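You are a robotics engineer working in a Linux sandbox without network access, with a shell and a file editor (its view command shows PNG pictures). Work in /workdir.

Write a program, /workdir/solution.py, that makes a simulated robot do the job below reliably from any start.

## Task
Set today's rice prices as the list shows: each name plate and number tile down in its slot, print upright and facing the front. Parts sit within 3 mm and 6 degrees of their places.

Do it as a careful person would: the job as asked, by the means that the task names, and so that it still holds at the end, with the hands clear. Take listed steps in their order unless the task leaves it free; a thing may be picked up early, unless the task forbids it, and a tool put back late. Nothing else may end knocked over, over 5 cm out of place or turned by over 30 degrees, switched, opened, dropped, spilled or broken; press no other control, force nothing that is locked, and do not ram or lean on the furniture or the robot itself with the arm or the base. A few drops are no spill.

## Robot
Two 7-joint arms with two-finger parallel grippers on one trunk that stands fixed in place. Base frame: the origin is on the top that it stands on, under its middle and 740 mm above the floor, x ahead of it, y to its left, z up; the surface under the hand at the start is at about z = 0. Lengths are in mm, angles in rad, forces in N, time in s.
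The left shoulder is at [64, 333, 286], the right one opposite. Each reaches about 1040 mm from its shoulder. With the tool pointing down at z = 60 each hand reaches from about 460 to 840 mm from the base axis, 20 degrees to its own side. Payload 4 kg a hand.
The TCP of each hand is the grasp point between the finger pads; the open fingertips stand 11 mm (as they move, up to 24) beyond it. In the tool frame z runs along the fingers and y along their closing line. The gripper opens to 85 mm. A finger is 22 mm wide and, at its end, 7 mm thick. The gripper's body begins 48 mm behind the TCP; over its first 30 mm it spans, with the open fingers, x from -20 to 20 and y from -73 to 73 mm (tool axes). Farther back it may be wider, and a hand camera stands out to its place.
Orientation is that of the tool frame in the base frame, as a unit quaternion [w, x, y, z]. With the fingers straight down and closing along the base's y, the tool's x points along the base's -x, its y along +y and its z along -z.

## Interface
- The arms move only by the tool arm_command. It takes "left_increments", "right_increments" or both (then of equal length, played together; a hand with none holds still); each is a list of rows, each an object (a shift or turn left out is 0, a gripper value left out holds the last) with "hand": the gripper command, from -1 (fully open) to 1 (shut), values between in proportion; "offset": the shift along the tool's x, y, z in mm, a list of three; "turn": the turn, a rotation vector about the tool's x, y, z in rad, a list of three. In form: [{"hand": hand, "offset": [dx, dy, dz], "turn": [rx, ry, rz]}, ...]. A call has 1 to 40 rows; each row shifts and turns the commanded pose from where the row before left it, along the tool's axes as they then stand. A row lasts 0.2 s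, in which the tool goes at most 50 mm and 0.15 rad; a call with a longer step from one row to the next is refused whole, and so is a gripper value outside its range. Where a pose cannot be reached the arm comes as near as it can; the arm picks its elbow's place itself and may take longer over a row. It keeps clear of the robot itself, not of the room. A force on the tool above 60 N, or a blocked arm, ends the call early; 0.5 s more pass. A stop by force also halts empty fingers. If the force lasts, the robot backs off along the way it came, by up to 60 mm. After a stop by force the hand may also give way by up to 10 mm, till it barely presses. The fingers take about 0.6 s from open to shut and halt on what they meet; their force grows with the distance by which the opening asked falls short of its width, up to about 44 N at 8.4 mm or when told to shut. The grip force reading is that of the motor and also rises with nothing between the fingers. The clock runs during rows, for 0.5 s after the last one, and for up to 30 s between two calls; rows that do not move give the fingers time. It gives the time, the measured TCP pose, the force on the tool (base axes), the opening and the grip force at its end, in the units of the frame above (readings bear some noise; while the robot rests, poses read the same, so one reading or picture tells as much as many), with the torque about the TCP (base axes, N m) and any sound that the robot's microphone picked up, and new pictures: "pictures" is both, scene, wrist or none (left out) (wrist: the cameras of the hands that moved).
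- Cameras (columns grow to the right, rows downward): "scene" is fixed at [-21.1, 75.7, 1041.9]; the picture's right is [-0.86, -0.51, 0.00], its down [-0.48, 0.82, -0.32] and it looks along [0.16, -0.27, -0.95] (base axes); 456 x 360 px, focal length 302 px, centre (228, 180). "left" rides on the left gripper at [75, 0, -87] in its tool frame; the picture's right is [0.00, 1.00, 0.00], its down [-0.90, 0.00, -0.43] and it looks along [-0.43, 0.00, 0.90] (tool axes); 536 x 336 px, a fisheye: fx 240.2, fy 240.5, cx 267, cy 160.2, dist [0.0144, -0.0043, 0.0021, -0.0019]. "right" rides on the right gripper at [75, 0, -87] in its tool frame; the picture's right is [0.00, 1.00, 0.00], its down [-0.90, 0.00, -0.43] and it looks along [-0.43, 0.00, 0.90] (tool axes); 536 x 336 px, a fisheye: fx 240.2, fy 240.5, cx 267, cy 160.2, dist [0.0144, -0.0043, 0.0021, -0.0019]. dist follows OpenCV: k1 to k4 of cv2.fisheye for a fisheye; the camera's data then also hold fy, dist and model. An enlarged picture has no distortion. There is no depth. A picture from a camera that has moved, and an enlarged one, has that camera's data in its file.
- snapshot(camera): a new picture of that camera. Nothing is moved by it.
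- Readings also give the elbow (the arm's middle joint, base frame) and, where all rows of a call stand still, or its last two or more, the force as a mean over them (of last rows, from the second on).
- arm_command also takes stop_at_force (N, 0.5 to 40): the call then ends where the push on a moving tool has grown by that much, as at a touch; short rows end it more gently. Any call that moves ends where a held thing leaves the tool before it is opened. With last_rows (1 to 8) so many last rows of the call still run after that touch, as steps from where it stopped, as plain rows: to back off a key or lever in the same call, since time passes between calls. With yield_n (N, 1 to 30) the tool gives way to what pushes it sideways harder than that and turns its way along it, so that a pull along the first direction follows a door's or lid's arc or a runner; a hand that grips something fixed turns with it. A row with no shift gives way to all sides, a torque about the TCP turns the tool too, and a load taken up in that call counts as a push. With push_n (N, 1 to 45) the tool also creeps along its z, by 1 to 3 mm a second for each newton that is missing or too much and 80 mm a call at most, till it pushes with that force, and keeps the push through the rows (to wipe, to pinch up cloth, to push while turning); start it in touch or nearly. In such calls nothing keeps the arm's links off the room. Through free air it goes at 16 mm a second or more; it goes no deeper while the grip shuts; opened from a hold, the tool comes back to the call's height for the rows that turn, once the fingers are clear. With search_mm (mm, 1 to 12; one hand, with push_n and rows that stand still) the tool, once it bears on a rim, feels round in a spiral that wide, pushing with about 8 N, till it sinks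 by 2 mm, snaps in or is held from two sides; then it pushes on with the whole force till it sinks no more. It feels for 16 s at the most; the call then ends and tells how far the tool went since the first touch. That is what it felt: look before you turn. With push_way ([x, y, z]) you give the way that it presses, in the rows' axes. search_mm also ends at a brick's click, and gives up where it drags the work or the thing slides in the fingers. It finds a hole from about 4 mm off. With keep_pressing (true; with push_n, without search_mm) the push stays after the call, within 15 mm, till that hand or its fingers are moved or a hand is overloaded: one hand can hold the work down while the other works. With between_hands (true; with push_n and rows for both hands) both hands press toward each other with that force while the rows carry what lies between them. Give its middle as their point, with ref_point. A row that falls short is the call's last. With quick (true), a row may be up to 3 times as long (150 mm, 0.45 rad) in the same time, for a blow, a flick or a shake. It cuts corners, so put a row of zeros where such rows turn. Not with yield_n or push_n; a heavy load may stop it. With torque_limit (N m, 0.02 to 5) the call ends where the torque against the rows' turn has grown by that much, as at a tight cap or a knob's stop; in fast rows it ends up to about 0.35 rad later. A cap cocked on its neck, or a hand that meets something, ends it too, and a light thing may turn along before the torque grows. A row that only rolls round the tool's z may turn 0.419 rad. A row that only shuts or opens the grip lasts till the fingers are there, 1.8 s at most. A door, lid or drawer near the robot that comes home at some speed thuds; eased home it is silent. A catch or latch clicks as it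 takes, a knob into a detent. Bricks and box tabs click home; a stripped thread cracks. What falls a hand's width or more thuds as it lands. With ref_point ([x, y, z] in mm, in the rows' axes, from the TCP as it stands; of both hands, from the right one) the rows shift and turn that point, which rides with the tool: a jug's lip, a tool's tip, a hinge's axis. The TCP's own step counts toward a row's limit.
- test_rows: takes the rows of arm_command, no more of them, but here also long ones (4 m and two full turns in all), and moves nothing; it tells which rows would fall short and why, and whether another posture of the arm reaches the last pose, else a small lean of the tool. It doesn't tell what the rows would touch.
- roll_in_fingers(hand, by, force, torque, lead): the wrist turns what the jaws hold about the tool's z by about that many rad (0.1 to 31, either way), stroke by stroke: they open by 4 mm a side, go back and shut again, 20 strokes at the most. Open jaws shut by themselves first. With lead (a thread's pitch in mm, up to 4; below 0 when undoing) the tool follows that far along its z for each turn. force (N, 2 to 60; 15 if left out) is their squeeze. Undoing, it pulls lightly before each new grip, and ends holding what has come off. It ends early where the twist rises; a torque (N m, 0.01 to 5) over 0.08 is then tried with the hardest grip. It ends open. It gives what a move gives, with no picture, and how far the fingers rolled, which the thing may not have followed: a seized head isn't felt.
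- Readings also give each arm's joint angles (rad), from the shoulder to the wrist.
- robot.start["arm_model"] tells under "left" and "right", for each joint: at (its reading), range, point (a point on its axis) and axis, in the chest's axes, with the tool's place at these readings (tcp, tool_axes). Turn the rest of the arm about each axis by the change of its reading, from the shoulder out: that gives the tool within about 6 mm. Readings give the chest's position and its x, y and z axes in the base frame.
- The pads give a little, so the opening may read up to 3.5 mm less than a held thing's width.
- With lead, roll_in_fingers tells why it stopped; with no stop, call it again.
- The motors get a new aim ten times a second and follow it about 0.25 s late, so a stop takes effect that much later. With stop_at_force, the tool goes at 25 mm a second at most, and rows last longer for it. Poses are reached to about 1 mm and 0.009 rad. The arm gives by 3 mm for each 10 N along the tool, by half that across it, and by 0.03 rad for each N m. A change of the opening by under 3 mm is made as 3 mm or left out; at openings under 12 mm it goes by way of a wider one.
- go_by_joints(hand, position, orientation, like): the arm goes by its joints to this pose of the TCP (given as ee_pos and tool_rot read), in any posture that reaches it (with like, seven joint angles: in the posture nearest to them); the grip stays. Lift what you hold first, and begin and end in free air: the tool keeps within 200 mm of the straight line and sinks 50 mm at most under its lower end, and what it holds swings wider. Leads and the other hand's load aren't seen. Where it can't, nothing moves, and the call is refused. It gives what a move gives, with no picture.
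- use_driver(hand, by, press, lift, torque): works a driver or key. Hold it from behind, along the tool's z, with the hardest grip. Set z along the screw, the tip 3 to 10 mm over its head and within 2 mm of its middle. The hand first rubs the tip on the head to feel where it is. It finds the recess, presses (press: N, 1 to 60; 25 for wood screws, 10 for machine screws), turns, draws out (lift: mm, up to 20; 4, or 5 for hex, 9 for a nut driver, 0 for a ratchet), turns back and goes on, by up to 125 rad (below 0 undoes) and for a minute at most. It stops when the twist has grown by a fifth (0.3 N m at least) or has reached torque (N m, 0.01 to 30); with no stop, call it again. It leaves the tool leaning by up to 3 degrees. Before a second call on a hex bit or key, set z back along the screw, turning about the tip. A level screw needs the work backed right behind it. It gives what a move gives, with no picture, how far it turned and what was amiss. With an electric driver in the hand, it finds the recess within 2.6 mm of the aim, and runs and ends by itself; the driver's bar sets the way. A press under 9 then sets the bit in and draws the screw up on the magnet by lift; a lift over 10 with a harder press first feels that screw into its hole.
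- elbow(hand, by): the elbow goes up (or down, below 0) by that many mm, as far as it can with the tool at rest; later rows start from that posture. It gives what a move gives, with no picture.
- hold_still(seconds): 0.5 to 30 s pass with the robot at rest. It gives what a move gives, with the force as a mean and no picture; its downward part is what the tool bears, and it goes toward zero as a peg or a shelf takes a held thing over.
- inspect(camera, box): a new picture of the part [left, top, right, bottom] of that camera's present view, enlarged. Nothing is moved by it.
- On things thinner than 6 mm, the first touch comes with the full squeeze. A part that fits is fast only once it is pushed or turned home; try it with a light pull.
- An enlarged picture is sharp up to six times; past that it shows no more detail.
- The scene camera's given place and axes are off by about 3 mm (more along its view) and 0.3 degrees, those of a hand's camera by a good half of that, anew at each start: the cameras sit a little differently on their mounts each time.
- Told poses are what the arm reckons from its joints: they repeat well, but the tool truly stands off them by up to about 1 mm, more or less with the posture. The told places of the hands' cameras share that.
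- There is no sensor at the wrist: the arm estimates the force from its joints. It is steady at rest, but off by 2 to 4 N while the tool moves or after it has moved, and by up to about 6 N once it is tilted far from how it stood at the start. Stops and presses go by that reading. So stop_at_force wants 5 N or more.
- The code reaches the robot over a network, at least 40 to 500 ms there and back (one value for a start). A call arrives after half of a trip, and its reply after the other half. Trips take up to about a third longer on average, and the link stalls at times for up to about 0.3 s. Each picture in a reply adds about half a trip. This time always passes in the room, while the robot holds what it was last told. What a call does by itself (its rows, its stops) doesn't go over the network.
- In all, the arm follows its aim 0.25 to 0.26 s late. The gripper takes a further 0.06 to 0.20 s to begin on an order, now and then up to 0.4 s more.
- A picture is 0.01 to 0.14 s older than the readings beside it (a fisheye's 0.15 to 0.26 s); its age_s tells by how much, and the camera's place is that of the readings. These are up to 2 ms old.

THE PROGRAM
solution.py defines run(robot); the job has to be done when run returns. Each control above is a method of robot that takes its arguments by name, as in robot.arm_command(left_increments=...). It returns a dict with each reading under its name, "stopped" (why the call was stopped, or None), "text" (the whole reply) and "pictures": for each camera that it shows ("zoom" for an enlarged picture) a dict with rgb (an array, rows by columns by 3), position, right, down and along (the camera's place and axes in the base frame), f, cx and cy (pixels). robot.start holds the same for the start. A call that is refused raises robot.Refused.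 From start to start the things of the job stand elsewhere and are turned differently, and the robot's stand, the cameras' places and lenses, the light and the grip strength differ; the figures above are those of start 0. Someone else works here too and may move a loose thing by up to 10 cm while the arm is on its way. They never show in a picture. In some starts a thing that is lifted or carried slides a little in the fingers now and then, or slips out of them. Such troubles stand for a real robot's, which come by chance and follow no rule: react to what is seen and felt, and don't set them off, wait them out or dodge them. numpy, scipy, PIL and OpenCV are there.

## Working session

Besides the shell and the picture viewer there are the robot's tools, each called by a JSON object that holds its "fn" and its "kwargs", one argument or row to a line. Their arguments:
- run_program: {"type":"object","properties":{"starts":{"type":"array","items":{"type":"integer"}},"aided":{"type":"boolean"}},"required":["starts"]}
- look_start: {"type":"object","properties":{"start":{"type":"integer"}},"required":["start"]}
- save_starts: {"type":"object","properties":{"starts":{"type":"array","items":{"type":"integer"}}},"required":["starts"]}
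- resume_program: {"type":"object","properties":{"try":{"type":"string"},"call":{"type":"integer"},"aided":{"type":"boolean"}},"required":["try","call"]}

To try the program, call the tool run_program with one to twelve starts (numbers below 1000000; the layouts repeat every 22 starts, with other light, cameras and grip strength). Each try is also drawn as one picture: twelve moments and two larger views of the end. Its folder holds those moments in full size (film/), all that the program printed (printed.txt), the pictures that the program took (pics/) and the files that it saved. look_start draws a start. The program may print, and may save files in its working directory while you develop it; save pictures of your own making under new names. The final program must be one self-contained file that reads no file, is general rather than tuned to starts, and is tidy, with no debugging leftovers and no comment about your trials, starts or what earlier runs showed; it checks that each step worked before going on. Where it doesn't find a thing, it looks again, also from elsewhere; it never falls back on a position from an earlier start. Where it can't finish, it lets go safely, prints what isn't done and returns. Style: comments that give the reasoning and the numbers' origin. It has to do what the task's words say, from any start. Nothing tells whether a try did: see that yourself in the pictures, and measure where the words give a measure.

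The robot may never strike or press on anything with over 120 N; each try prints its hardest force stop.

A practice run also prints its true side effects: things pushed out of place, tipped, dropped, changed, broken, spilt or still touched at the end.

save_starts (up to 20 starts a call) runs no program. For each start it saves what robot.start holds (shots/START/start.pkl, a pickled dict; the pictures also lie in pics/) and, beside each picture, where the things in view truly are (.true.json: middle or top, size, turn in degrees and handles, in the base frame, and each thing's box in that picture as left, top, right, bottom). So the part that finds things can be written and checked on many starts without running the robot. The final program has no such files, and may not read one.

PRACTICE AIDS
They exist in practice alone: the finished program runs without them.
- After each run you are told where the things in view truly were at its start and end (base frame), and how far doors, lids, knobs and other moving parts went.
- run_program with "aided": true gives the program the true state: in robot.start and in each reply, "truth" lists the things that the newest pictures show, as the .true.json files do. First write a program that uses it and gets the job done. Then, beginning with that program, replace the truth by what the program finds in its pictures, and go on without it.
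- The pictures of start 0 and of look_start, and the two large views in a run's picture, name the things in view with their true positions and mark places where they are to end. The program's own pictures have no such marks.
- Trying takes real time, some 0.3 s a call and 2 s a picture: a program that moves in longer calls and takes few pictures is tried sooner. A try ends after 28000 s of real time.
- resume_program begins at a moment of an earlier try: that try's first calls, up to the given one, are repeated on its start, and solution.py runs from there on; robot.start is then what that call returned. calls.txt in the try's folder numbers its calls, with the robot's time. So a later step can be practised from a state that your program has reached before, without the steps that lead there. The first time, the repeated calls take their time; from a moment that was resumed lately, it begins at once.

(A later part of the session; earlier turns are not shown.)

{"fn": "run_program", "kwargs": {
  "starts": [63,66,67,68,69,70,71,72,73,74,75,78],
  "aided": true
}}

```text
start 63: the program ran to its end; ended at 656 s after 333 calls; force stops 0; side effects: none; picture: runs/036_start63/film.png
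truly, at the start (base frame, mm): red rice plate middle [185.0, 30.0, 48.0], turned -100.0 degrees; white rice plate middle [130.0, 40.0, 48.0], turned -100.0 degrees; brown rice plate middle [164.0, -88.0, 48.0], turned -100.0 degrees; sticky rice plate middle [108.0, -78.0, 48.0], turned -100.0 degrees; number five tile middle [346.0, -477.0, 48.0], turned -82.0 degrees; number two tile middle [297.0, -484.0, 48.0], turned -82.0 degrees; number four tile middle [247.0, -491.0, 48.0], turned -82.0 degrees; number four tile middle [356.0, -546.0, 48.0], turned -82.0 degrees; number eight tile middle [306.0, -553.0, 48.0], turned -82.0 degrees; number seven tile middle [257.0, -560.0, 48.0], turned -82.0 degrees; number six tile middle [365.0, -616.0, 48.0], turned -82.0 degrees; number six tile middle [266.0, -629.0, 48.0], turned -82.0 degrees; box lid middle [569.0, 23.0, 67.0], turned -100.0 degrees; right clip middle [552.0, -74.0, 53.0], turned to -0.0 degrees (shut 0.0, open 100.0); clip box middle [569.0, 23.0, 32.0], turned -100.0 degrees; left clip middle [587.0, 120.0, 53.0], turned to -0.0 degrees (shut 0.0, open 100.0)
truly, at the end (base frame, mm): red rice plate middle [324.0, -245.0, 122.0], turned -92.0 degrees; white rice plate middle [279.0, -243.0, 98.0], turned -92.0 degrees; brown rice plate middle [233.0, -243.0, 74.0], turned -92.0 degrees; sticky rice plate middle [186.0, -241.0, 50.0], turned -92.0 degrees; number five tile middle [275.0, -337.0, 98.0], turned -92.0 degrees; number two tile middle [181.0, -387.0, 50.0], turned -92.0 degrees; number four tile middle [227.0, -390.0, 74.0], turned -93.0 degrees; number four tile middle [273.0, -391.0, 98.0], turned -92.0 degrees; number eight tile middle [319.0, -393.0, 122.0], turned -92.0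 degrees; number seven tile middle [183.0, -333.0, 50.0], turned -92.0 degrees; number six tile middle [229.0, -336.0, 74.0], turned -92.0 degrees; number six tile middle [321.0, -338.0, 122.0], turned -92.0 degrees; number three tile middle [315.0, -623.0, 48.0], turned -82.0 degrees; digit holder middle [306.0, -553.0, 15.0], turned -82.0 degrees; flour carton middle [517.0, 262.0, 45.0], turned -93.0 degrees
truly, parts that move: right clip turns from 0 (shut) to 100 (open) degrees: -0 at the start, -0 to -0 on the way, -0 at the end; left clip turns from 0 (shut) to 100 (open) degrees: -0 at the start, -0 to -0 on the way, -0 at the end
END undone [] cpu 71 clock 656.2

start 66: the program ran to its end; ended at 651 s after 351 calls; force stops 0; side effects: none; picture: runs/036_start66/film.png
truly, at the start (base frame, mm): red rice plate middle [191.0, 189.0, 48.0], turned -80.0 degrees; white rice plate middle [135.0, 179.0, 48.0], turned -80.0 degrees; brown rice plate middle [212.0, 71.0, 48.0], turned -80.0 degrees; sticky rice plate middle [157.0, 61.0, 48.0], turned -80.0 degrees; number five tile middle [284.0, -346.0, 48.0], turned -101.0 degrees; number two tile middle [234.0, -337.0, 48.0], turned -101.0 degrees; number four tile middle [185.0, -327.0, 48.0], turned -101.0 degrees; number four tile middle [270.0, -415.0, 48.0], turned -101.0 degrees; number eight tile middle [221.0, -406.0, 48.0], turned -101.0 degrees; number seven tile middle [172.0, -396.0, 48.0], turned -101.0 degrees; number six tile middle [257.0, -484.0, 48.0], turned -101.0 degrees; number six tile middle [159.0, -465.0, 48.0], turned -101.0 degrees; rice price list middle [589.0, -213.0, 173.0], turned -84.0 degrees; number three tile middle [208.0, -474.0,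 48.0], turned -101.0 degrees; right clip middle [584.0, 114.0, 53.0], turned to -0.0 degrees (shut 0.0, open 100.0); digit holder middle [221.0, -406.0, 15.0], turned -101.0 degrees
truly, at the end (base frame, mm): red rice plate middle [373.0, -77.0, 122.0], turned -87.0 degrees; white rice plate middle [327.0, -79.0, 98.0], turned -87.0 degrees; brown rice plate middle [282.0, -83.0, 74.0], turned -87.0 degrees; sticky rice plate middle [236.0, -84.0, 50.0], turned -87.0 degrees; number five tile middle [332.0, -173.0, 98.0], turned -87.0 degrees; number two tile middle [243.0, -232.0, 50.0], turned -87.0 degrees; number four tile middle [335.0, -227.0, 98.0], turned -87.0 degrees; number four tile middle [289.0, -229.0, 74.0], turned -87.0 degrees; number eight tile middle [381.0, -224.0, 122.0], turned -87.0 degrees; number seven tile middle [240.0, -177.0, 50.0], turned -87.0 degrees; number six tile middle [286.0, -175.0, 74.0], turned -87.0 degrees; number six tile middle [378.0, -171.0, 122.0], turned -87.0 degrees; number three tile middle [208.0, -474.0, 48.0], turned -101.0 degrees; flour carton middle [519.0, 446.0, 45.0], turned -88.0 degrees
truly, parts that move: right clip turns from 0 (shut) to 100 (open) degrees: -0 at the start, -0 to -0 on the way, -0 at the end
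[186s c96 p18] TROUBLE tile from seat 4: it slipped out of the fingers
END undone [] cpu 57 clock 650.7

start 67: the program ran to its end; ended at 590 s after 310 calls; force stops 0; side effects: none; picture: runs/036_start67/film.png
truly, at the start (base frame, mm): red rice plate middle [228.0, 151.0, 48.0], turned -78.0 degrees; white rice plate middle [173.0, 140.0, 48.0], turned -78.0 degrees; brown rice plate middle [253.0, 34.0, 48.0], turned -78.0 degrees; sticky rice plate middle [198.0, 22.0, 48.0], turned -78.0 degrees; number five tile middle [480.0, -429.0, 48.0], turned -88.0 degrees; number two tile middle [430.0, -430.0, 48.0], turned -88.0 degrees; number four tile middle [381.0, -432.0, 48.0], turned -88.0 degrees; number four tile middle [483.0, -499.0, 48.0], turned -88.0 degrees; number eight tile middle [433.0, -500.0, 48.0], turned -88.0 degrees; number seven tile middle [383.0, -502.0, 48.0], turned -88.0 degrees; number six tile middle [485.0, -569.0, 48.0], turned -88.0 degrees; number six tile middle [385.0, -572.0, 48.0], turned -88.0 degrees; number three tile middle [435.0, -570.0, 48.0], turned -88.0 degrees; digit holder middle [433.0, -500.0, 15.0], turned -88.0 degrees; rice price list middle [638.0, -238.0, 173.0], turned -87.0 degrees; right clip middle [595.0, 36.0, 53.0], turned to -0.0 degrees (shut 0.0, open 100.0)
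truly, at the end (base frame, mm): red rice plate middle [388.0, -159.0, 122.0], turned -86.0 degrees; white rice plate middle [342.0, -162.0, 98.0], turned -86.0 degrees; brown rice plate middle [296.0, -166.0, 74.0], turned -86.0 degrees; sticky rice plate middle [250.0, -170.0, 50.0], turned -86.0 degrees; number five tile middle [348.0, -256.0, 98.0], turned -86.0 degrees; number two tile middle [260.0, -316.0, 50.0], turned -86.0 degrees; number four tile middle [352.0, -310.0, 98.0], turned -87.0 degrees; number four tile middle [306.0, -312.0, 74.0], turned -86.0 degrees; number eight tile middle [398.0, -306.0, 122.0], turned -86.0 degrees; number seven tile middle [256.0, -261.0, 50.0], turned -86.0 degrees; number six tile middle [302.0, -259.0, 74.0], turned -86.0 degrees; number six tile middle [394.0, -253.0, 122.0], turned -86.0 degrees; number three tile middle [435.0, -570.0, 48.0], turned -88.0 degrees; flour carton middle [524.0, 366.0, 45.0], turned -87.0 degrees; digit holder middle [433.0, -500.0, 15.0], turned -88.0 degrees
truly, parts that move: right clip turns from 0 (shut) to 100 (open) degrees: -0 at the start, -0 to -0 on the way, -0 at the end
END undone [] cpu 38 clock 590.4

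start 68: the program ran to its end; ended at 609 s after 331 calls; force stops 0; side effects: none; picture: runs/036_start68/film.png
truly, at the start (base frame, mm): red rice plate middle [387.0, 629.0, 48.0], turned -97.0 degrees; white rice plate middle [331.0, 636.0, 48.0], turned -97.0 degrees; brown rice plate middle [371.0, 510.0, 48.0], turned -97.0 degrees; sticky rice plate middle [316.0, 517.0, 48.0], turned -97.0 degrees; number five tile middle [223.0, 91.0, 48.0], turned -82.0 degrees; number two tile middle [174.0, 84.0, 48.0], turned -82.0 degrees; number four tile middle [124.0, 77.0, 48.0], turned -82.0 degrees; number four tile middle [233.0, 22.0, 48.0], turned -82.0 degrees; number eight tile middle [184.0, 15.0, 48.0], turned -82.0 degrees; number seven tile middle [135.0, 7.0, 48.0], turned -82.0 degrees; number six tile middle [244.0, -47.0, 48.0], turned -82.0 degrees; number six tile middle [145.0, -62.0, 48.0], turned -82.0 degrees; rice price list middle [522.0, 166.0, 173.0], turned -93.0 degrees; plate holder middle [351.0, 573.0, 15.0], turned -97.0 degrees; right clip middle [591.0, 481.0, 53.0], turned to -0.0 degrees (shut 0.0, open 100.0); number three tile middle [194.0, -55.0, 48.0], turned -82.0 degrees
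truly, at the end (base frame, mm): red rice plate middle [353.0, 325.0, 122.0], turned -96.0 degrees; white rice plate middle [308.0, 329.0, 98.0], turned -96.0 degrees; brown rice plate middle [262.0, 335.0, 74.0], turned -96.0 degrees; sticky rice plate middle [216.0, 339.0, 50.0], turned -96.0 degrees; number five tile middle [298.0, 237.0, 98.0], turned -96.0 degrees; number two tile middle [201.0, 193.0, 50.0], turned -96.0 degrees; number four tile middle [293.0, 183.0, 98.0], turned -96.0 degrees; number four tile middle [246.0, 188.0, 74.0], turned -96.0 degrees; number eight tile middle [338.0, 178.0, 122.0], turned -96.0 degrees; number seven tile middle [206.0, 247.0, 50.0], turned -96.0 degrees; number six tile middle [252.0, 242.0, 74.0], turned -96.0 degrees; number six tile middle [344.0, 232.0, 122.0], turned -96.0 degrees; salt carton middle [459.0, -319.0, 45.0], turned -95.0 degrees; plate holder middle [351.0, 573.0, 15.0], turned -97.0 degrees
truly, parts that move: right clip turns from 0 (shut) to 100 (open) degrees: -0 at the start, -0 to -0 on the way, -0 at the end
[476s c258 p40] TROUBLE plate from seat 3: it did not go into the socket
END undone [] cpu 41 clock 609.1

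start 69: the program ran to its end; ended at 714 s after 338 calls; force stops 0; side effects: none; picture: runs/036_start69/film.png
truly, at the start (base frame, mm): red rice plate middle [246.0, 131.0, 48.0], turned -83.0 degrees; white rice plate middle [191.0, 124.0, 48.0], turned -83.0 degrees; brown rice plate middle [262.0, 12.0, 48.0], turned -83.0 degrees; sticky rice plate middle [206.0, 5.0, 48.0], turned -83.0 degrees; number five tile middle [299.0, -418.0, 48.0], turned -73.0 degrees; number two tile middle [251.0, -432.0, 48.0], turned -73.0 degrees; number four tile middle [203.0, -446.0, 48.0], turned -73.0 degrees; number four tile middle [319.0, -485.0, 48.0], turned -73.0 degrees; number eight tile middle [271.0, -499.0, 48.0], turned -73.0 degrees; number seven tile middle [223.0, -513.0, 48.0], turned -73.0 degrees; number six tile middle [339.0, -552.0, 48.0], turned -73.0 degrees; number six tile middle [243.0, -580.0, 48.0], turned -73.0 degrees; rice price list middle [562.0, -285.0, 173.0], turned -86.0 degrees; right clip middle [537.0, 23.0, 53.0], turned to -0.0 degrees (shut 0.0, open 100.0); box lid middle [548.0, 121.0, 67.0], turned -96.0 degrees; number three tile middle [291.0, -566.0, 48.0], turned -73.0 degrees
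truly, at the end (base frame, mm): red rice plate middle [323.0, -164.0, 122.0], turned -88.0 degrees; white rice plate middle [277.0, -166.0, 98.0], turned -88.0 degrees; brown rice plate middle [231.0, -168.0, 74.0], turned -88.0 degrees; sticky rice plate middle [185.0, -170.0, 50.0], turned -88.0 degrees; number five tile middle [280.0, -260.0, 98.0], turned -88.0 degrees; number two tile middle [189.0, -316.0, 50.0], turned -88.0 degrees; number four tile middle [236.0, -315.0, 74.0], turned -88.0 degrees; number four tile middle [282.0, -314.0, 98.0], turned -88.0 degrees; number eight tile middle [328.0, -312.0, 122.0], turned -88.0 degrees; number seven tile middle [188.0, -263.0, 50.0], turned -88.0 degrees; number six tile middle [234.0, -261.0, 74.0], turned -88.0 degrees; number six tile middle [326.0, -258.0, 122.0], turned -88.0 degrees; number three tile middle [291.0, -566.0, 48.0], turned -73.0 degrees; flour carton middle [478.0, 356.0, 45.0], turned -89.0 degrees; digit holder middle [271.0, -499.0, 15.0], turned -73.0 degrees
truly, parts that move: right clip turns from 0 (shut) to 100 (open) degrees: -0 at the start, -0 to -0 on the way, -0 at the end
END undone [] cpu 59 clock 713.5

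start 70: the program ran to its end; ended at 571 s after 308 calls; force stops 0; side effects: none; picture: runs/036_start70/film.png
truly, at the start (base frame, mm): red rice plate middle [224.0, 151.0, 48.0], turned -107.0 degrees; white rice plate middle [171.0, 168.0, 48.0], turned -107.0 degrees; brown rice plate middle [189.0, 37.0, 48.0], turned -107.0 degrees; sticky rice plate middle [135.0, 53.0, 48.0], turned -107.0 degrees; number five tile middle [368.0, -468.0, 48.0], turned -111.0 degrees; number two tile middle [322.0, -450.0, 48.0], turned -111.0 degrees; number four tile middle [275.0, -432.0, 48.0], turned -111.0 degrees; number four tile middle [343.0, -534.0, 48.0], turned -111.0 degrees; number eight tile middle [297.0, -516.0, 48.0], turned -111.0 degrees; number seven tile middle [250.0, -498.0, 48.0], turned -111.0 degrees; number six tile middle [318.0, -599.0, 48.0], turned -111.0 degrees; number six tile middle [225.0, -563.0, 48.0], turned -111.0 degrees; number three tile middle [271.0, -581.0, 48.0], turned -111.0 degrees; digit holder middle [297.0, -516.0, 15.0], turned -111.0 degrees; rice price list middle [551.0, -245.0, 173.0], turned -92.0 degrees; right clip middle [548.0, 53.0, 53.0], turned to -0.0 degrees (shut 0.0, open 100.0)
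truly, at the end (base frame, mm): red rice plate middle [341.0, -142.0, 122.0], turned -86.0 degrees; white rice plate middle [295.0, -145.0, 98.0], turned -86.0 degrees; brown rice plate middle [249.0, -150.0, 74.0], turned -86.0 degrees; sticky rice plate middle [203.0, -152.0, 50.0], turned -86.0 degrees; number five tile middle [301.0, -238.0, 98.0], turned -86.0 degrees; number two tile middle [214.0, -299.0, 50.0], turned -86.0 degrees; number four tile middle [305.0, -292.0, 98.0], turned -86.0 degrees; number four tile middle [259.0, -296.0, 74.0], turned -86.0 degrees; number eight tile middle [351.0, -290.0, 122.0], turned -86.0 degrees; number seven tile middle [210.0, -246.0, 50.0], turned -86.0 degrees; number six tile middle [256.0, -241.0, 74.0], turned -86.0 degrees; number six tile middle [348.0, -235.0, 122.0], turned -86.0 degrees; number three tile middle [271.0, -580.0, 48.0], turned -111.0 degrees; flour carton middle [476.0, 383.0, 45.0], turned -87.0 degrees; digit holder middle [296.0, -515.0, 15.0], turned -111.0 degrees
truly, parts that move: right clip turns from 0 (shut) to 100 (open) degrees: -0 at the start, -0 to -0 on the way, -0 at the end
END undone [] cpu 46 clock 570.6

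start 71: the program ran to its end; ended at 586 s after 315 calls; force stops 0; side effects: none; picture: runs/036_start71/film.png
truly, at the start (base frame, mm): red rice plate middle [228.0, 93.0, 48.0], turned -64.0 degrees; white rice plate middle [177.0, 69.0, 48.0], turned -64.0 degrees; brown rice plate middle [280.0, -15.0, 48.0], turned -64.0 degrees; sticky rice plate middle [229.0, -39.0, 48.0], turned -64.0 degrees; number five tile middle [373.0, -493.0, 48.0], turned -107.0 degrees; number two tile middle [326.0, -479.0, 48.0], turned -107.0 degrees; number four tile middle [278.0, -465.0, 48.0], turned -107.0 degrees; number four tile middle [353.0, -560.0, 48.0], turned -107.0 degrees; number eight tile middle [305.0, -546.0, 48.0], turned -107.0 degrees; number seven tile middle [258.0, -532.0, 48.0], turned -107.0 degrees; number six tile middle [333.0, -628.0, 48.0], turned -107.0 degrees; number six tile middle [238.0, -599.0, 48.0], turned -107.0 degrees; number three tile middle [285.0, -613.0, 48.0], turned -107.0 degrees; rice price list middle [559.0, -332.0, 173.0], turned -86.0 degrees; digit holder middle [305.0, -546.0, 15.0], turned -107.0 degrees; right clip middle [581.0, -56.0, 53.0], turned to -0.0 degrees (shut 0.0, open 100.0)
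truly, at the end (base frame, mm): red rice plate middle [349.0, -219.0, 122.0], turned -94.0 degrees; white rice plate middle [303.0, -216.0, 98.0], turned -94.0 degrees; brown rice plate middle [257.0, -213.0, 74.0], turned -94.0 degrees; sticky rice plate middle [211.0, -210.0, 50.0], turned -94.0 degrees; number five tile middle [296.0, -309.0, 98.0], turned -94.0 degrees; number two tile middle [200.0, -356.0, 50.0], turned -94.0 degrees; number four tile middle [246.0, -360.0, 74.0], turned -94.0 degrees; number four tile middle [292.0, -363.0, 98.0], turned -94.0 degrees; number eight tile middle [338.0, -366.0, 122.0], turned -94.0 degrees; number seven tile middle [204.0, -302.0, 50.0], turned -94.0 degrees; number six tile middle [250.0, -306.0, 74.0], turned -94.0 degrees; number six tile middle [341.0, -312.0, 122.0], turned -94.0 degrees; number three tile middle [285.0, -613.0, 48.0], turned -107.0 degrees; digit holder middle [305.0, -546.0, 15.0], turned -107.0 degrees
truly, parts that move: right clip turns from 0 (shut) to 100 (open) degrees: -0 at the start, -0 to -0 on the way, -0 at the end
END undone [] cpu 45 clock 586.3

start 72: the program ran to its end; ended at 736 s after 354 calls; force stops 0; side effects: none; picture: runs/036_start72/film.png
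truly, at the start (base frame, mm): red rice plate middle [234.0, 48.0, 48.0], turned -115.0 degrees; white rice plate middle [184.0, 72.0, 48.0], turned -115.0 degrees; brown rice plate middle [184.0, -61.0, 48.0], turned -115.0 degrees; sticky rice plate middle [133.0, -37.0, 48.0], turned -115.0 degrees; number five tile middle [330.0, -507.0, 48.0], turned -73.0 degrees; number two tile middle [282.0, -522.0, 48.0], turned -73.0 degrees; number four tile middle [234.0, -537.0, 48.0], turned -73.0 degrees; number four tile middle [351.0, -574.0, 48.0], turned -73.0 degrees; number eight tile middle [303.0, -589.0, 48.0], turned -73.0 degrees; number seven tile middle [255.0, -604.0, 48.0], turned -73.0 degrees; number six tile middle [371.0, -641.0, 48.0], turned -73.0 degrees; number six tile middle [276.0, -671.0, 48.0], turned -73.0 degrees; rice price list middle [573.0, -379.0, 173.0], turned -99.0 degrees; right clip middle [559.0, -45.0, 53.0], turned to -0.0 degrees (shut 0.0, open 100.0); box lid middle [573.0, 53.0, 67.0], turned -98.0 degrees; number three tile middle [324.0, -656.0, 48.0], turned -73.0 degrees
truly, at the end (base frame, mm): red rice plate middle [339.0, -225.0, 122.0], turned -90.0 degrees; white rice plate middle [293.0, -224.0, 98.0], turned -90.0 degrees; brown rice plate middle [247.0, -225.0, 74.0], turned -90.0 degrees; sticky rice plate middle [201.0, -225.0, 50.0], turned -90.0 degrees; number five tile middle [293.0, -318.0, 98.0], turned -90.0 degrees; number two tile middle [200.0, -372.0, 50.0], turned -90.0 degrees; number four tile middle [247.0, -372.0, 74.0], turned -90.0 degrees; number four tile middle [293.0, -372.0, 98.0], turned -90.0 degrees; number eight tile middle [339.0, -372.0, 122.0], turned -90.0 degrees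; number seven tile middle [201.0, -318.0, 50.0], turned -90.0 degrees; number six tile middle [339.0, -318.0, 122.0], turned -90.0 degrees; number six tile middle [247.0, -318.0, 74.0], turned -90.0 degrees; number three tile middle [323.0, -656.0, 48.0], turned -73.0 degrees; digit holder middle [302.0, -589.0, 15.0], turned -73.0 degrees; flour carton middle [511.0, 290.0, 45.0], turned -91.0 degrees
truly, parts that move: right clip turns from 0 (shut) to 100 (open) degrees: -0 at the start, -0 to -0 on the way, -0 at the end; left clip turns from 0 (shut) to 100 (open) degrees: -0 at the start, -0 to -0 on the way, -0 at the end
END undone [] cpu 74 clock 735.4

start 73: the program ran to its end; ended at 640 s after 316 calls; force stops 0; side effects: none; picture: runs/036_start73/film.png
truly, at the start (base frame, mm): red rice plate middle [228.0, 209.0, 48.0], turned -79.0 degrees; white rice plate middle [173.0, 199.0, 48.0], turned -79.0 degrees; brown rice plate middle [250.0, 92.0, 48.0], turned -79.0 degrees; sticky rice plate middle [195.0, 81.0, 48.0], turned -79.0 degrees; number five tile middle [388.0, -395.0, 48.0], turned -119.0 degrees; number two tile middle [345.0, -371.0, 48.0], turned -119.0 degrees; number four tile middle [301.0, -346.0, 48.0], turned -119.0 degrees; number four tile middle [355.0, -456.0, 48.0], turned -119.0 degrees; number eight tile middle [311.0, -432.0, 48.0], turned -119.0 degrees; number seven tile middle [267.0, -408.0, 48.0], turned -119.0 degrees; number six tile middle [321.0, -517.0, 48.0], turned -119.0 degrees; number six tile middle [233.0, -469.0, 48.0], turned -119.0 degrees; right clip middle [556.0, 122.0, 53.0], turned to -0.0 degrees (shut 0.0, open 100.0); box lid middle [558.0, 221.0, 67.0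], turned -91.0 degrees; rice price list middle [575.0, -215.0, 173.0], turned -84.0 degrees; number three tile middle [277.0, -493.0, 48.0], turned -119.0 degrees
truly, at the end (base frame, mm): red rice plate middle [358.0, -83.0, 122.0], turned -83.0 degrees; white rice plate middle [312.0, -88.0, 98.0], turned -83.0 degrees; brown rice plate middle [266.0, -93.0, 74.0], turned -83.0 degrees; sticky rice plate middle [220.0, -98.0, 50.0], turned -84.0 degrees; number five tile middle [322.0, -179.0, 98.0], turned -83.0 degrees; number two tile middle [238.0, -244.0, 50.0], turned -84.0 degrees; number four tile middle [329.0, -234.0, 98.0], turned -84.0 degrees; number four tile middle [283.0, -239.0, 74.0], turned -83.0 degrees; number eight tile middle [375.0, -228.0, 122.0], turned -83.0 degrees; number seven tile middle [231.0, -191.0, 50.0], turned -84.0 degrees; number six tile middle [277.0, -185.0, 74.0], turned -83.0 degrees; number six tile middle [368.0, -175.0, 122.0], turned -83.0 degrees; number three tile middle [277.0, -493.0, 48.0], turned -119.0 degrees; flour carton middle [469.0, 449.0, 45.0], turned -84.0 degrees; digit holder middle [310.0, -432.0, 15.0], turned -119.0 degrees
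truly, parts that move: right clip turns from 0 (shut) to 100 (open) degrees: -0 at the start, -0 to -0 on the way, -0 at the end
END undone [] cpu 40 clock 639.6

start 74: the program ran to its end; ended at 514 s after 308 calls; force stops 0; side effects: none; picture: runs/036_start74/film.png
truly, at the start (base frame, mm): red rice plate middle [225.0, 209.0, 48.0], turned -100.0 degrees; white rice plate middle [170.0, 219.0, 48.0], turned -100.0 degrees; brown rice plate middle [204.0, 91.0, 48.0], turned -100.0 degrees; sticky rice plate middle [149.0, 101.0, 48.0], turned -100.0 degrees; number five tile middle [296.0, -338.0, 48.0], turned -99.0 degrees; number two tile middle [247.0, -330.0, 48.0], turned -99.0 degrees; number four tile middle [198.0, -323.0, 48.0], turned -99.0 degrees; number four tile middle [286.0, -407.0, 48.0], turned -99.0 degrees; number eight tile middle [237.0, -399.0, 48.0], turned -99.0 degrees; number seven tile middle [187.0, -392.0, 48.0], turned -99.0 degrees; number six tile middle [276.0, -476.0, 48.0], turned -99.0 degrees; number six tile middle [177.0, -461.0, 48.0], turned -99.0 degrees; rice price list middle [584.0, -137.0, 173.0], turned -84.0 degrees; number three tile middle [226.0, -469.0, 48.0], turned -99.0 degrees; right clip middle [585.0, 144.0, 53.0], turned to -0.0 degrees (shut 0.0, open 100.0); digit holder middle [237.0, -399.0, 15.0], turned -99.0 degrees
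truly, at the end (base frame, mm): red rice plate middle [380.0, -54.0, 122.0], turned -85.0 degrees; white rice plate middle [334.0, -57.0, 98.0], turned -85.0 degrees; brown rice plate middle [288.0, -62.0, 74.0], turned -85.0 degrees; sticky rice plate middle [242.0, -65.0, 50.0], turned -85.0 degrees; number five tile middle [342.0, -151.0, 98.0], turned -85.0 degrees; number two tile middle [254.0, -212.0, 50.0], turned -85.0 degrees; number four tile middle [346.0, -205.0, 98.0], turned -85.0 degrees; number four tile middle [300.0, -208.0, 74.0], turned -85.0 degrees; number eight tile middle [392.0, -200.0, 122.0], turned -85.0 degrees; number seven tile middle [250.0, -158.0, 50.0], turned -85.0 degrees; number six tile middle [296.0, -153.0, 74.0], turned -85.0 degrees; number six tile middle [387.0, -147.0, 122.0], turned -85.0 degrees; number three tile middle [226.0, -468.0, 48.0], turned -98.0 degrees; flour carton middle [510.0, 473.0, 45.0], turned -86.0 degrees
truly, parts that move: right clip turns from 0 (shut) to 100 (open) degrees: -0 at the start, -0 to -0 on the way, -0 at the end
END undone [] cpu 37 clock 513.5

start 75: the program ran to its end; ended at 771 s after 369 calls; force stops 0; side effects: none; picture: runs/036_start75/film.png
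truly, at the start (base frame, mm): red rice plate middle [264.0, 165.0, 48.0], turned -93.0 degrees; white rice plate middle [208.0, 167.0, 48.0], turned -93.0 degrees; brown rice plate middle [259.0, 45.0, 48.0], turned -93.0 degrees; sticky rice plate middle [203.0, 47.0, 48.0], turned -93.0 degrees; number five tile middle [281.0, -436.0, 48.0], turned -91.0 degrees; number two tile middle [231.0, -434.0, 48.0], turned -91.0 degrees; number four tile middle [181.0, -433.0, 48.0], turned -91.0 degrees; number four tile middle [280.0, -506.0, 48.0], turned -91.0 degrees; number eight tile middle [230.0, -504.0, 48.0], turned -91.0 degrees; number seven tile middle [180.0, -503.0, 48.0], turned -91.0 degrees; number six tile middle [278.0, -576.0, 48.0], turned -91.0 degrees; number six tile middle [178.0, -573.0, 48.0], turned -91.0 degrees; rice price list middle [540.0, -270.0, 173.0], turned -83.0 degrees; right clip middle [543.0, 35.0, 53.0], turned to -0.0 degrees (shut 0.0, open 100.0); number three tile middle [228.0, -574.0, 48.0], turned -91.0 degrees; box lid middle [558.0, 132.0, 67.0], turned -98.0 degrees
truly, at the end (base frame, mm): red rice plate middle [322.0, -144.0, 122.0], turned -90.0 degrees; white rice plate middle [276.0, -144.0, 98.0], turned -91.0 degrees; brown rice plate middle [230.0, -144.0, 74.0], turned -90.0 degrees; sticky rice plate middle [184.0, -144.0, 50.0], turned -90.0 degrees; number five tile middle [275.0, -237.0, 98.0], turned -90.0 degrees; number two tile middle [183.0, -291.0, 50.0], turned -90.0 degrees; number four tile middle [275.0, -292.0, 98.0], turned -90.0 degrees; number four tile middle [229.0, -291.0, 74.0], turned -90.0 degrees; number eight tile middle [321.0, -292.0, 122.0], turned -90.0 degrees; number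 seven tile middle [183.0, -236.0, 50.0], turned -90.0 degrees; number six tile middle [229.0, -237.0, 74.0], turned -91.0 degrees; number six tile middle [321.0, -237.0, 122.0], turned -91.0 degrees; number three tile middle [228.0, -574.0, 48.0], turned -91.0 degrees; flour carton middle [497.0, 370.0, 45.0], turned -91.0 degrees; digit holder middle [230.0, -504.0, 15.0], turned -91.0 degrees; salt carton middle [489.0, -774.0, 45.0], turned -89.0 degrees
truly, parts that move: right clip turns from 0 (shut) to 100 (open) degrees: -0 at the start, -0 to -0 on the way, -0 at the end; left clip turns from 0 (shut) to 100 (open) degrees: -0 at the start, -0 to -0 on the way, -0 at the end
[486s c229 p36] TROUBLE plate from seat 1: it did not go into the socket
END undone [] cpu 50 clock 770.8

start 78: the program ran to its end; ended at 670 s after 338 calls; force stops 0; side effects: none; picture: runs/036_start78/film.png
truly, at the start (base frame, mm): red rice plate middle [329.0, 574.0, 48.0], turned -116.0 degrees; white rice plate middle [278.0, 598.0, 48.0], turned -116.0 degrees; brown rice plate middle [276.0, 466.0, 48.0], turned -116.0 degrees; sticky rice plate middle [226.0, 490.0, 48.0], turned -116.0 degrees; number five tile middle [231.0, 43.0, 48.0], turned -82.0 degrees; number two tile middle [182.0, 36.0, 48.0], turned -82.0 degrees; number four tile middle [132.0, 29.0, 48.0], turned -82.0 degrees; number four tile middle [241.0, -26.0, 48.0], turned -82.0 degrees; number eight tile middle [192.0, -33.0, 48.0], turned -82.0 degrees; number seven tile middle [143.0, -41.0, 48.0], turned -82.0 degrees; number six tile middle [252.0, -96.0, 48.0], turned -82.0 degrees; number six tile middle [153.0, -110.0, 48.0], turned -82.0 degrees; box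 lid middle [550.0, 546.0, 67.0], turned -103.0 degrees; left clip middle [572.0, 642.0, 53.0], turned to -0.0 degrees (shut 0.0, open 100.0); right clip middle [528.0, 450.0, 53.0], turned to -0.0 degrees (shut 0.0, open 100.0); clip box middle [550.0, 546.0, 32.0], turned -103.0 degrees
truly, at the end (base frame, mm): red rice plate middle [294.0, 288.0, 122.0], turned -95.0 degrees; white rice plate middle [248.0, 292.0, 98.0], turned -95.0 degrees; brown rice plate middle [203.0, 295.0, 74.0], turned -95.0 degrees; sticky rice plate middle [157.0, 299.0, 50.0], turned -95.0 degrees; number five tile middle [241.0, 199.0, 98.0], turned -95.0 degrees; number two tile middle [145.0, 153.0, 50.0], turned -95.0 degrees; number four tile middle [191.0, 148.0, 74.0], turned -95.0 degrees; number four tile middle [237.0, 145.0, 98.0], turned -95.0 degrees; number eight tile middle [283.0, 141.0, 122.0], turned -95.0 degrees; number seven tile middle [149.0, 206.0, 50.0], turned -95.0 degrees; number six tile middle [287.0, 195.0, 122.0], turned -95.0 degrees; number six tile middle [195.0, 202.0, 74.0], turned -95.0 degrees; salt carton middle [415.0, -353.0, 45.0], turned -94.0 degrees; plate holder middle [278.0, 532.0, 15.0], turned -116.0 degrees; box lid middle [550.0, 546.0, 67.0], turned -103.0 degrees
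truly, parts that move: left clip turns from 0 (shut) to 100 (open) degrees: -0 at the start, -0 to -0 on the way, -0 at the end; right clip turns from 0 (shut) to 100 (open) degrees: -0 at the start, -0 to -0 on the way, -0 at the end
END undone [] cpu 64 clock 670.3
```

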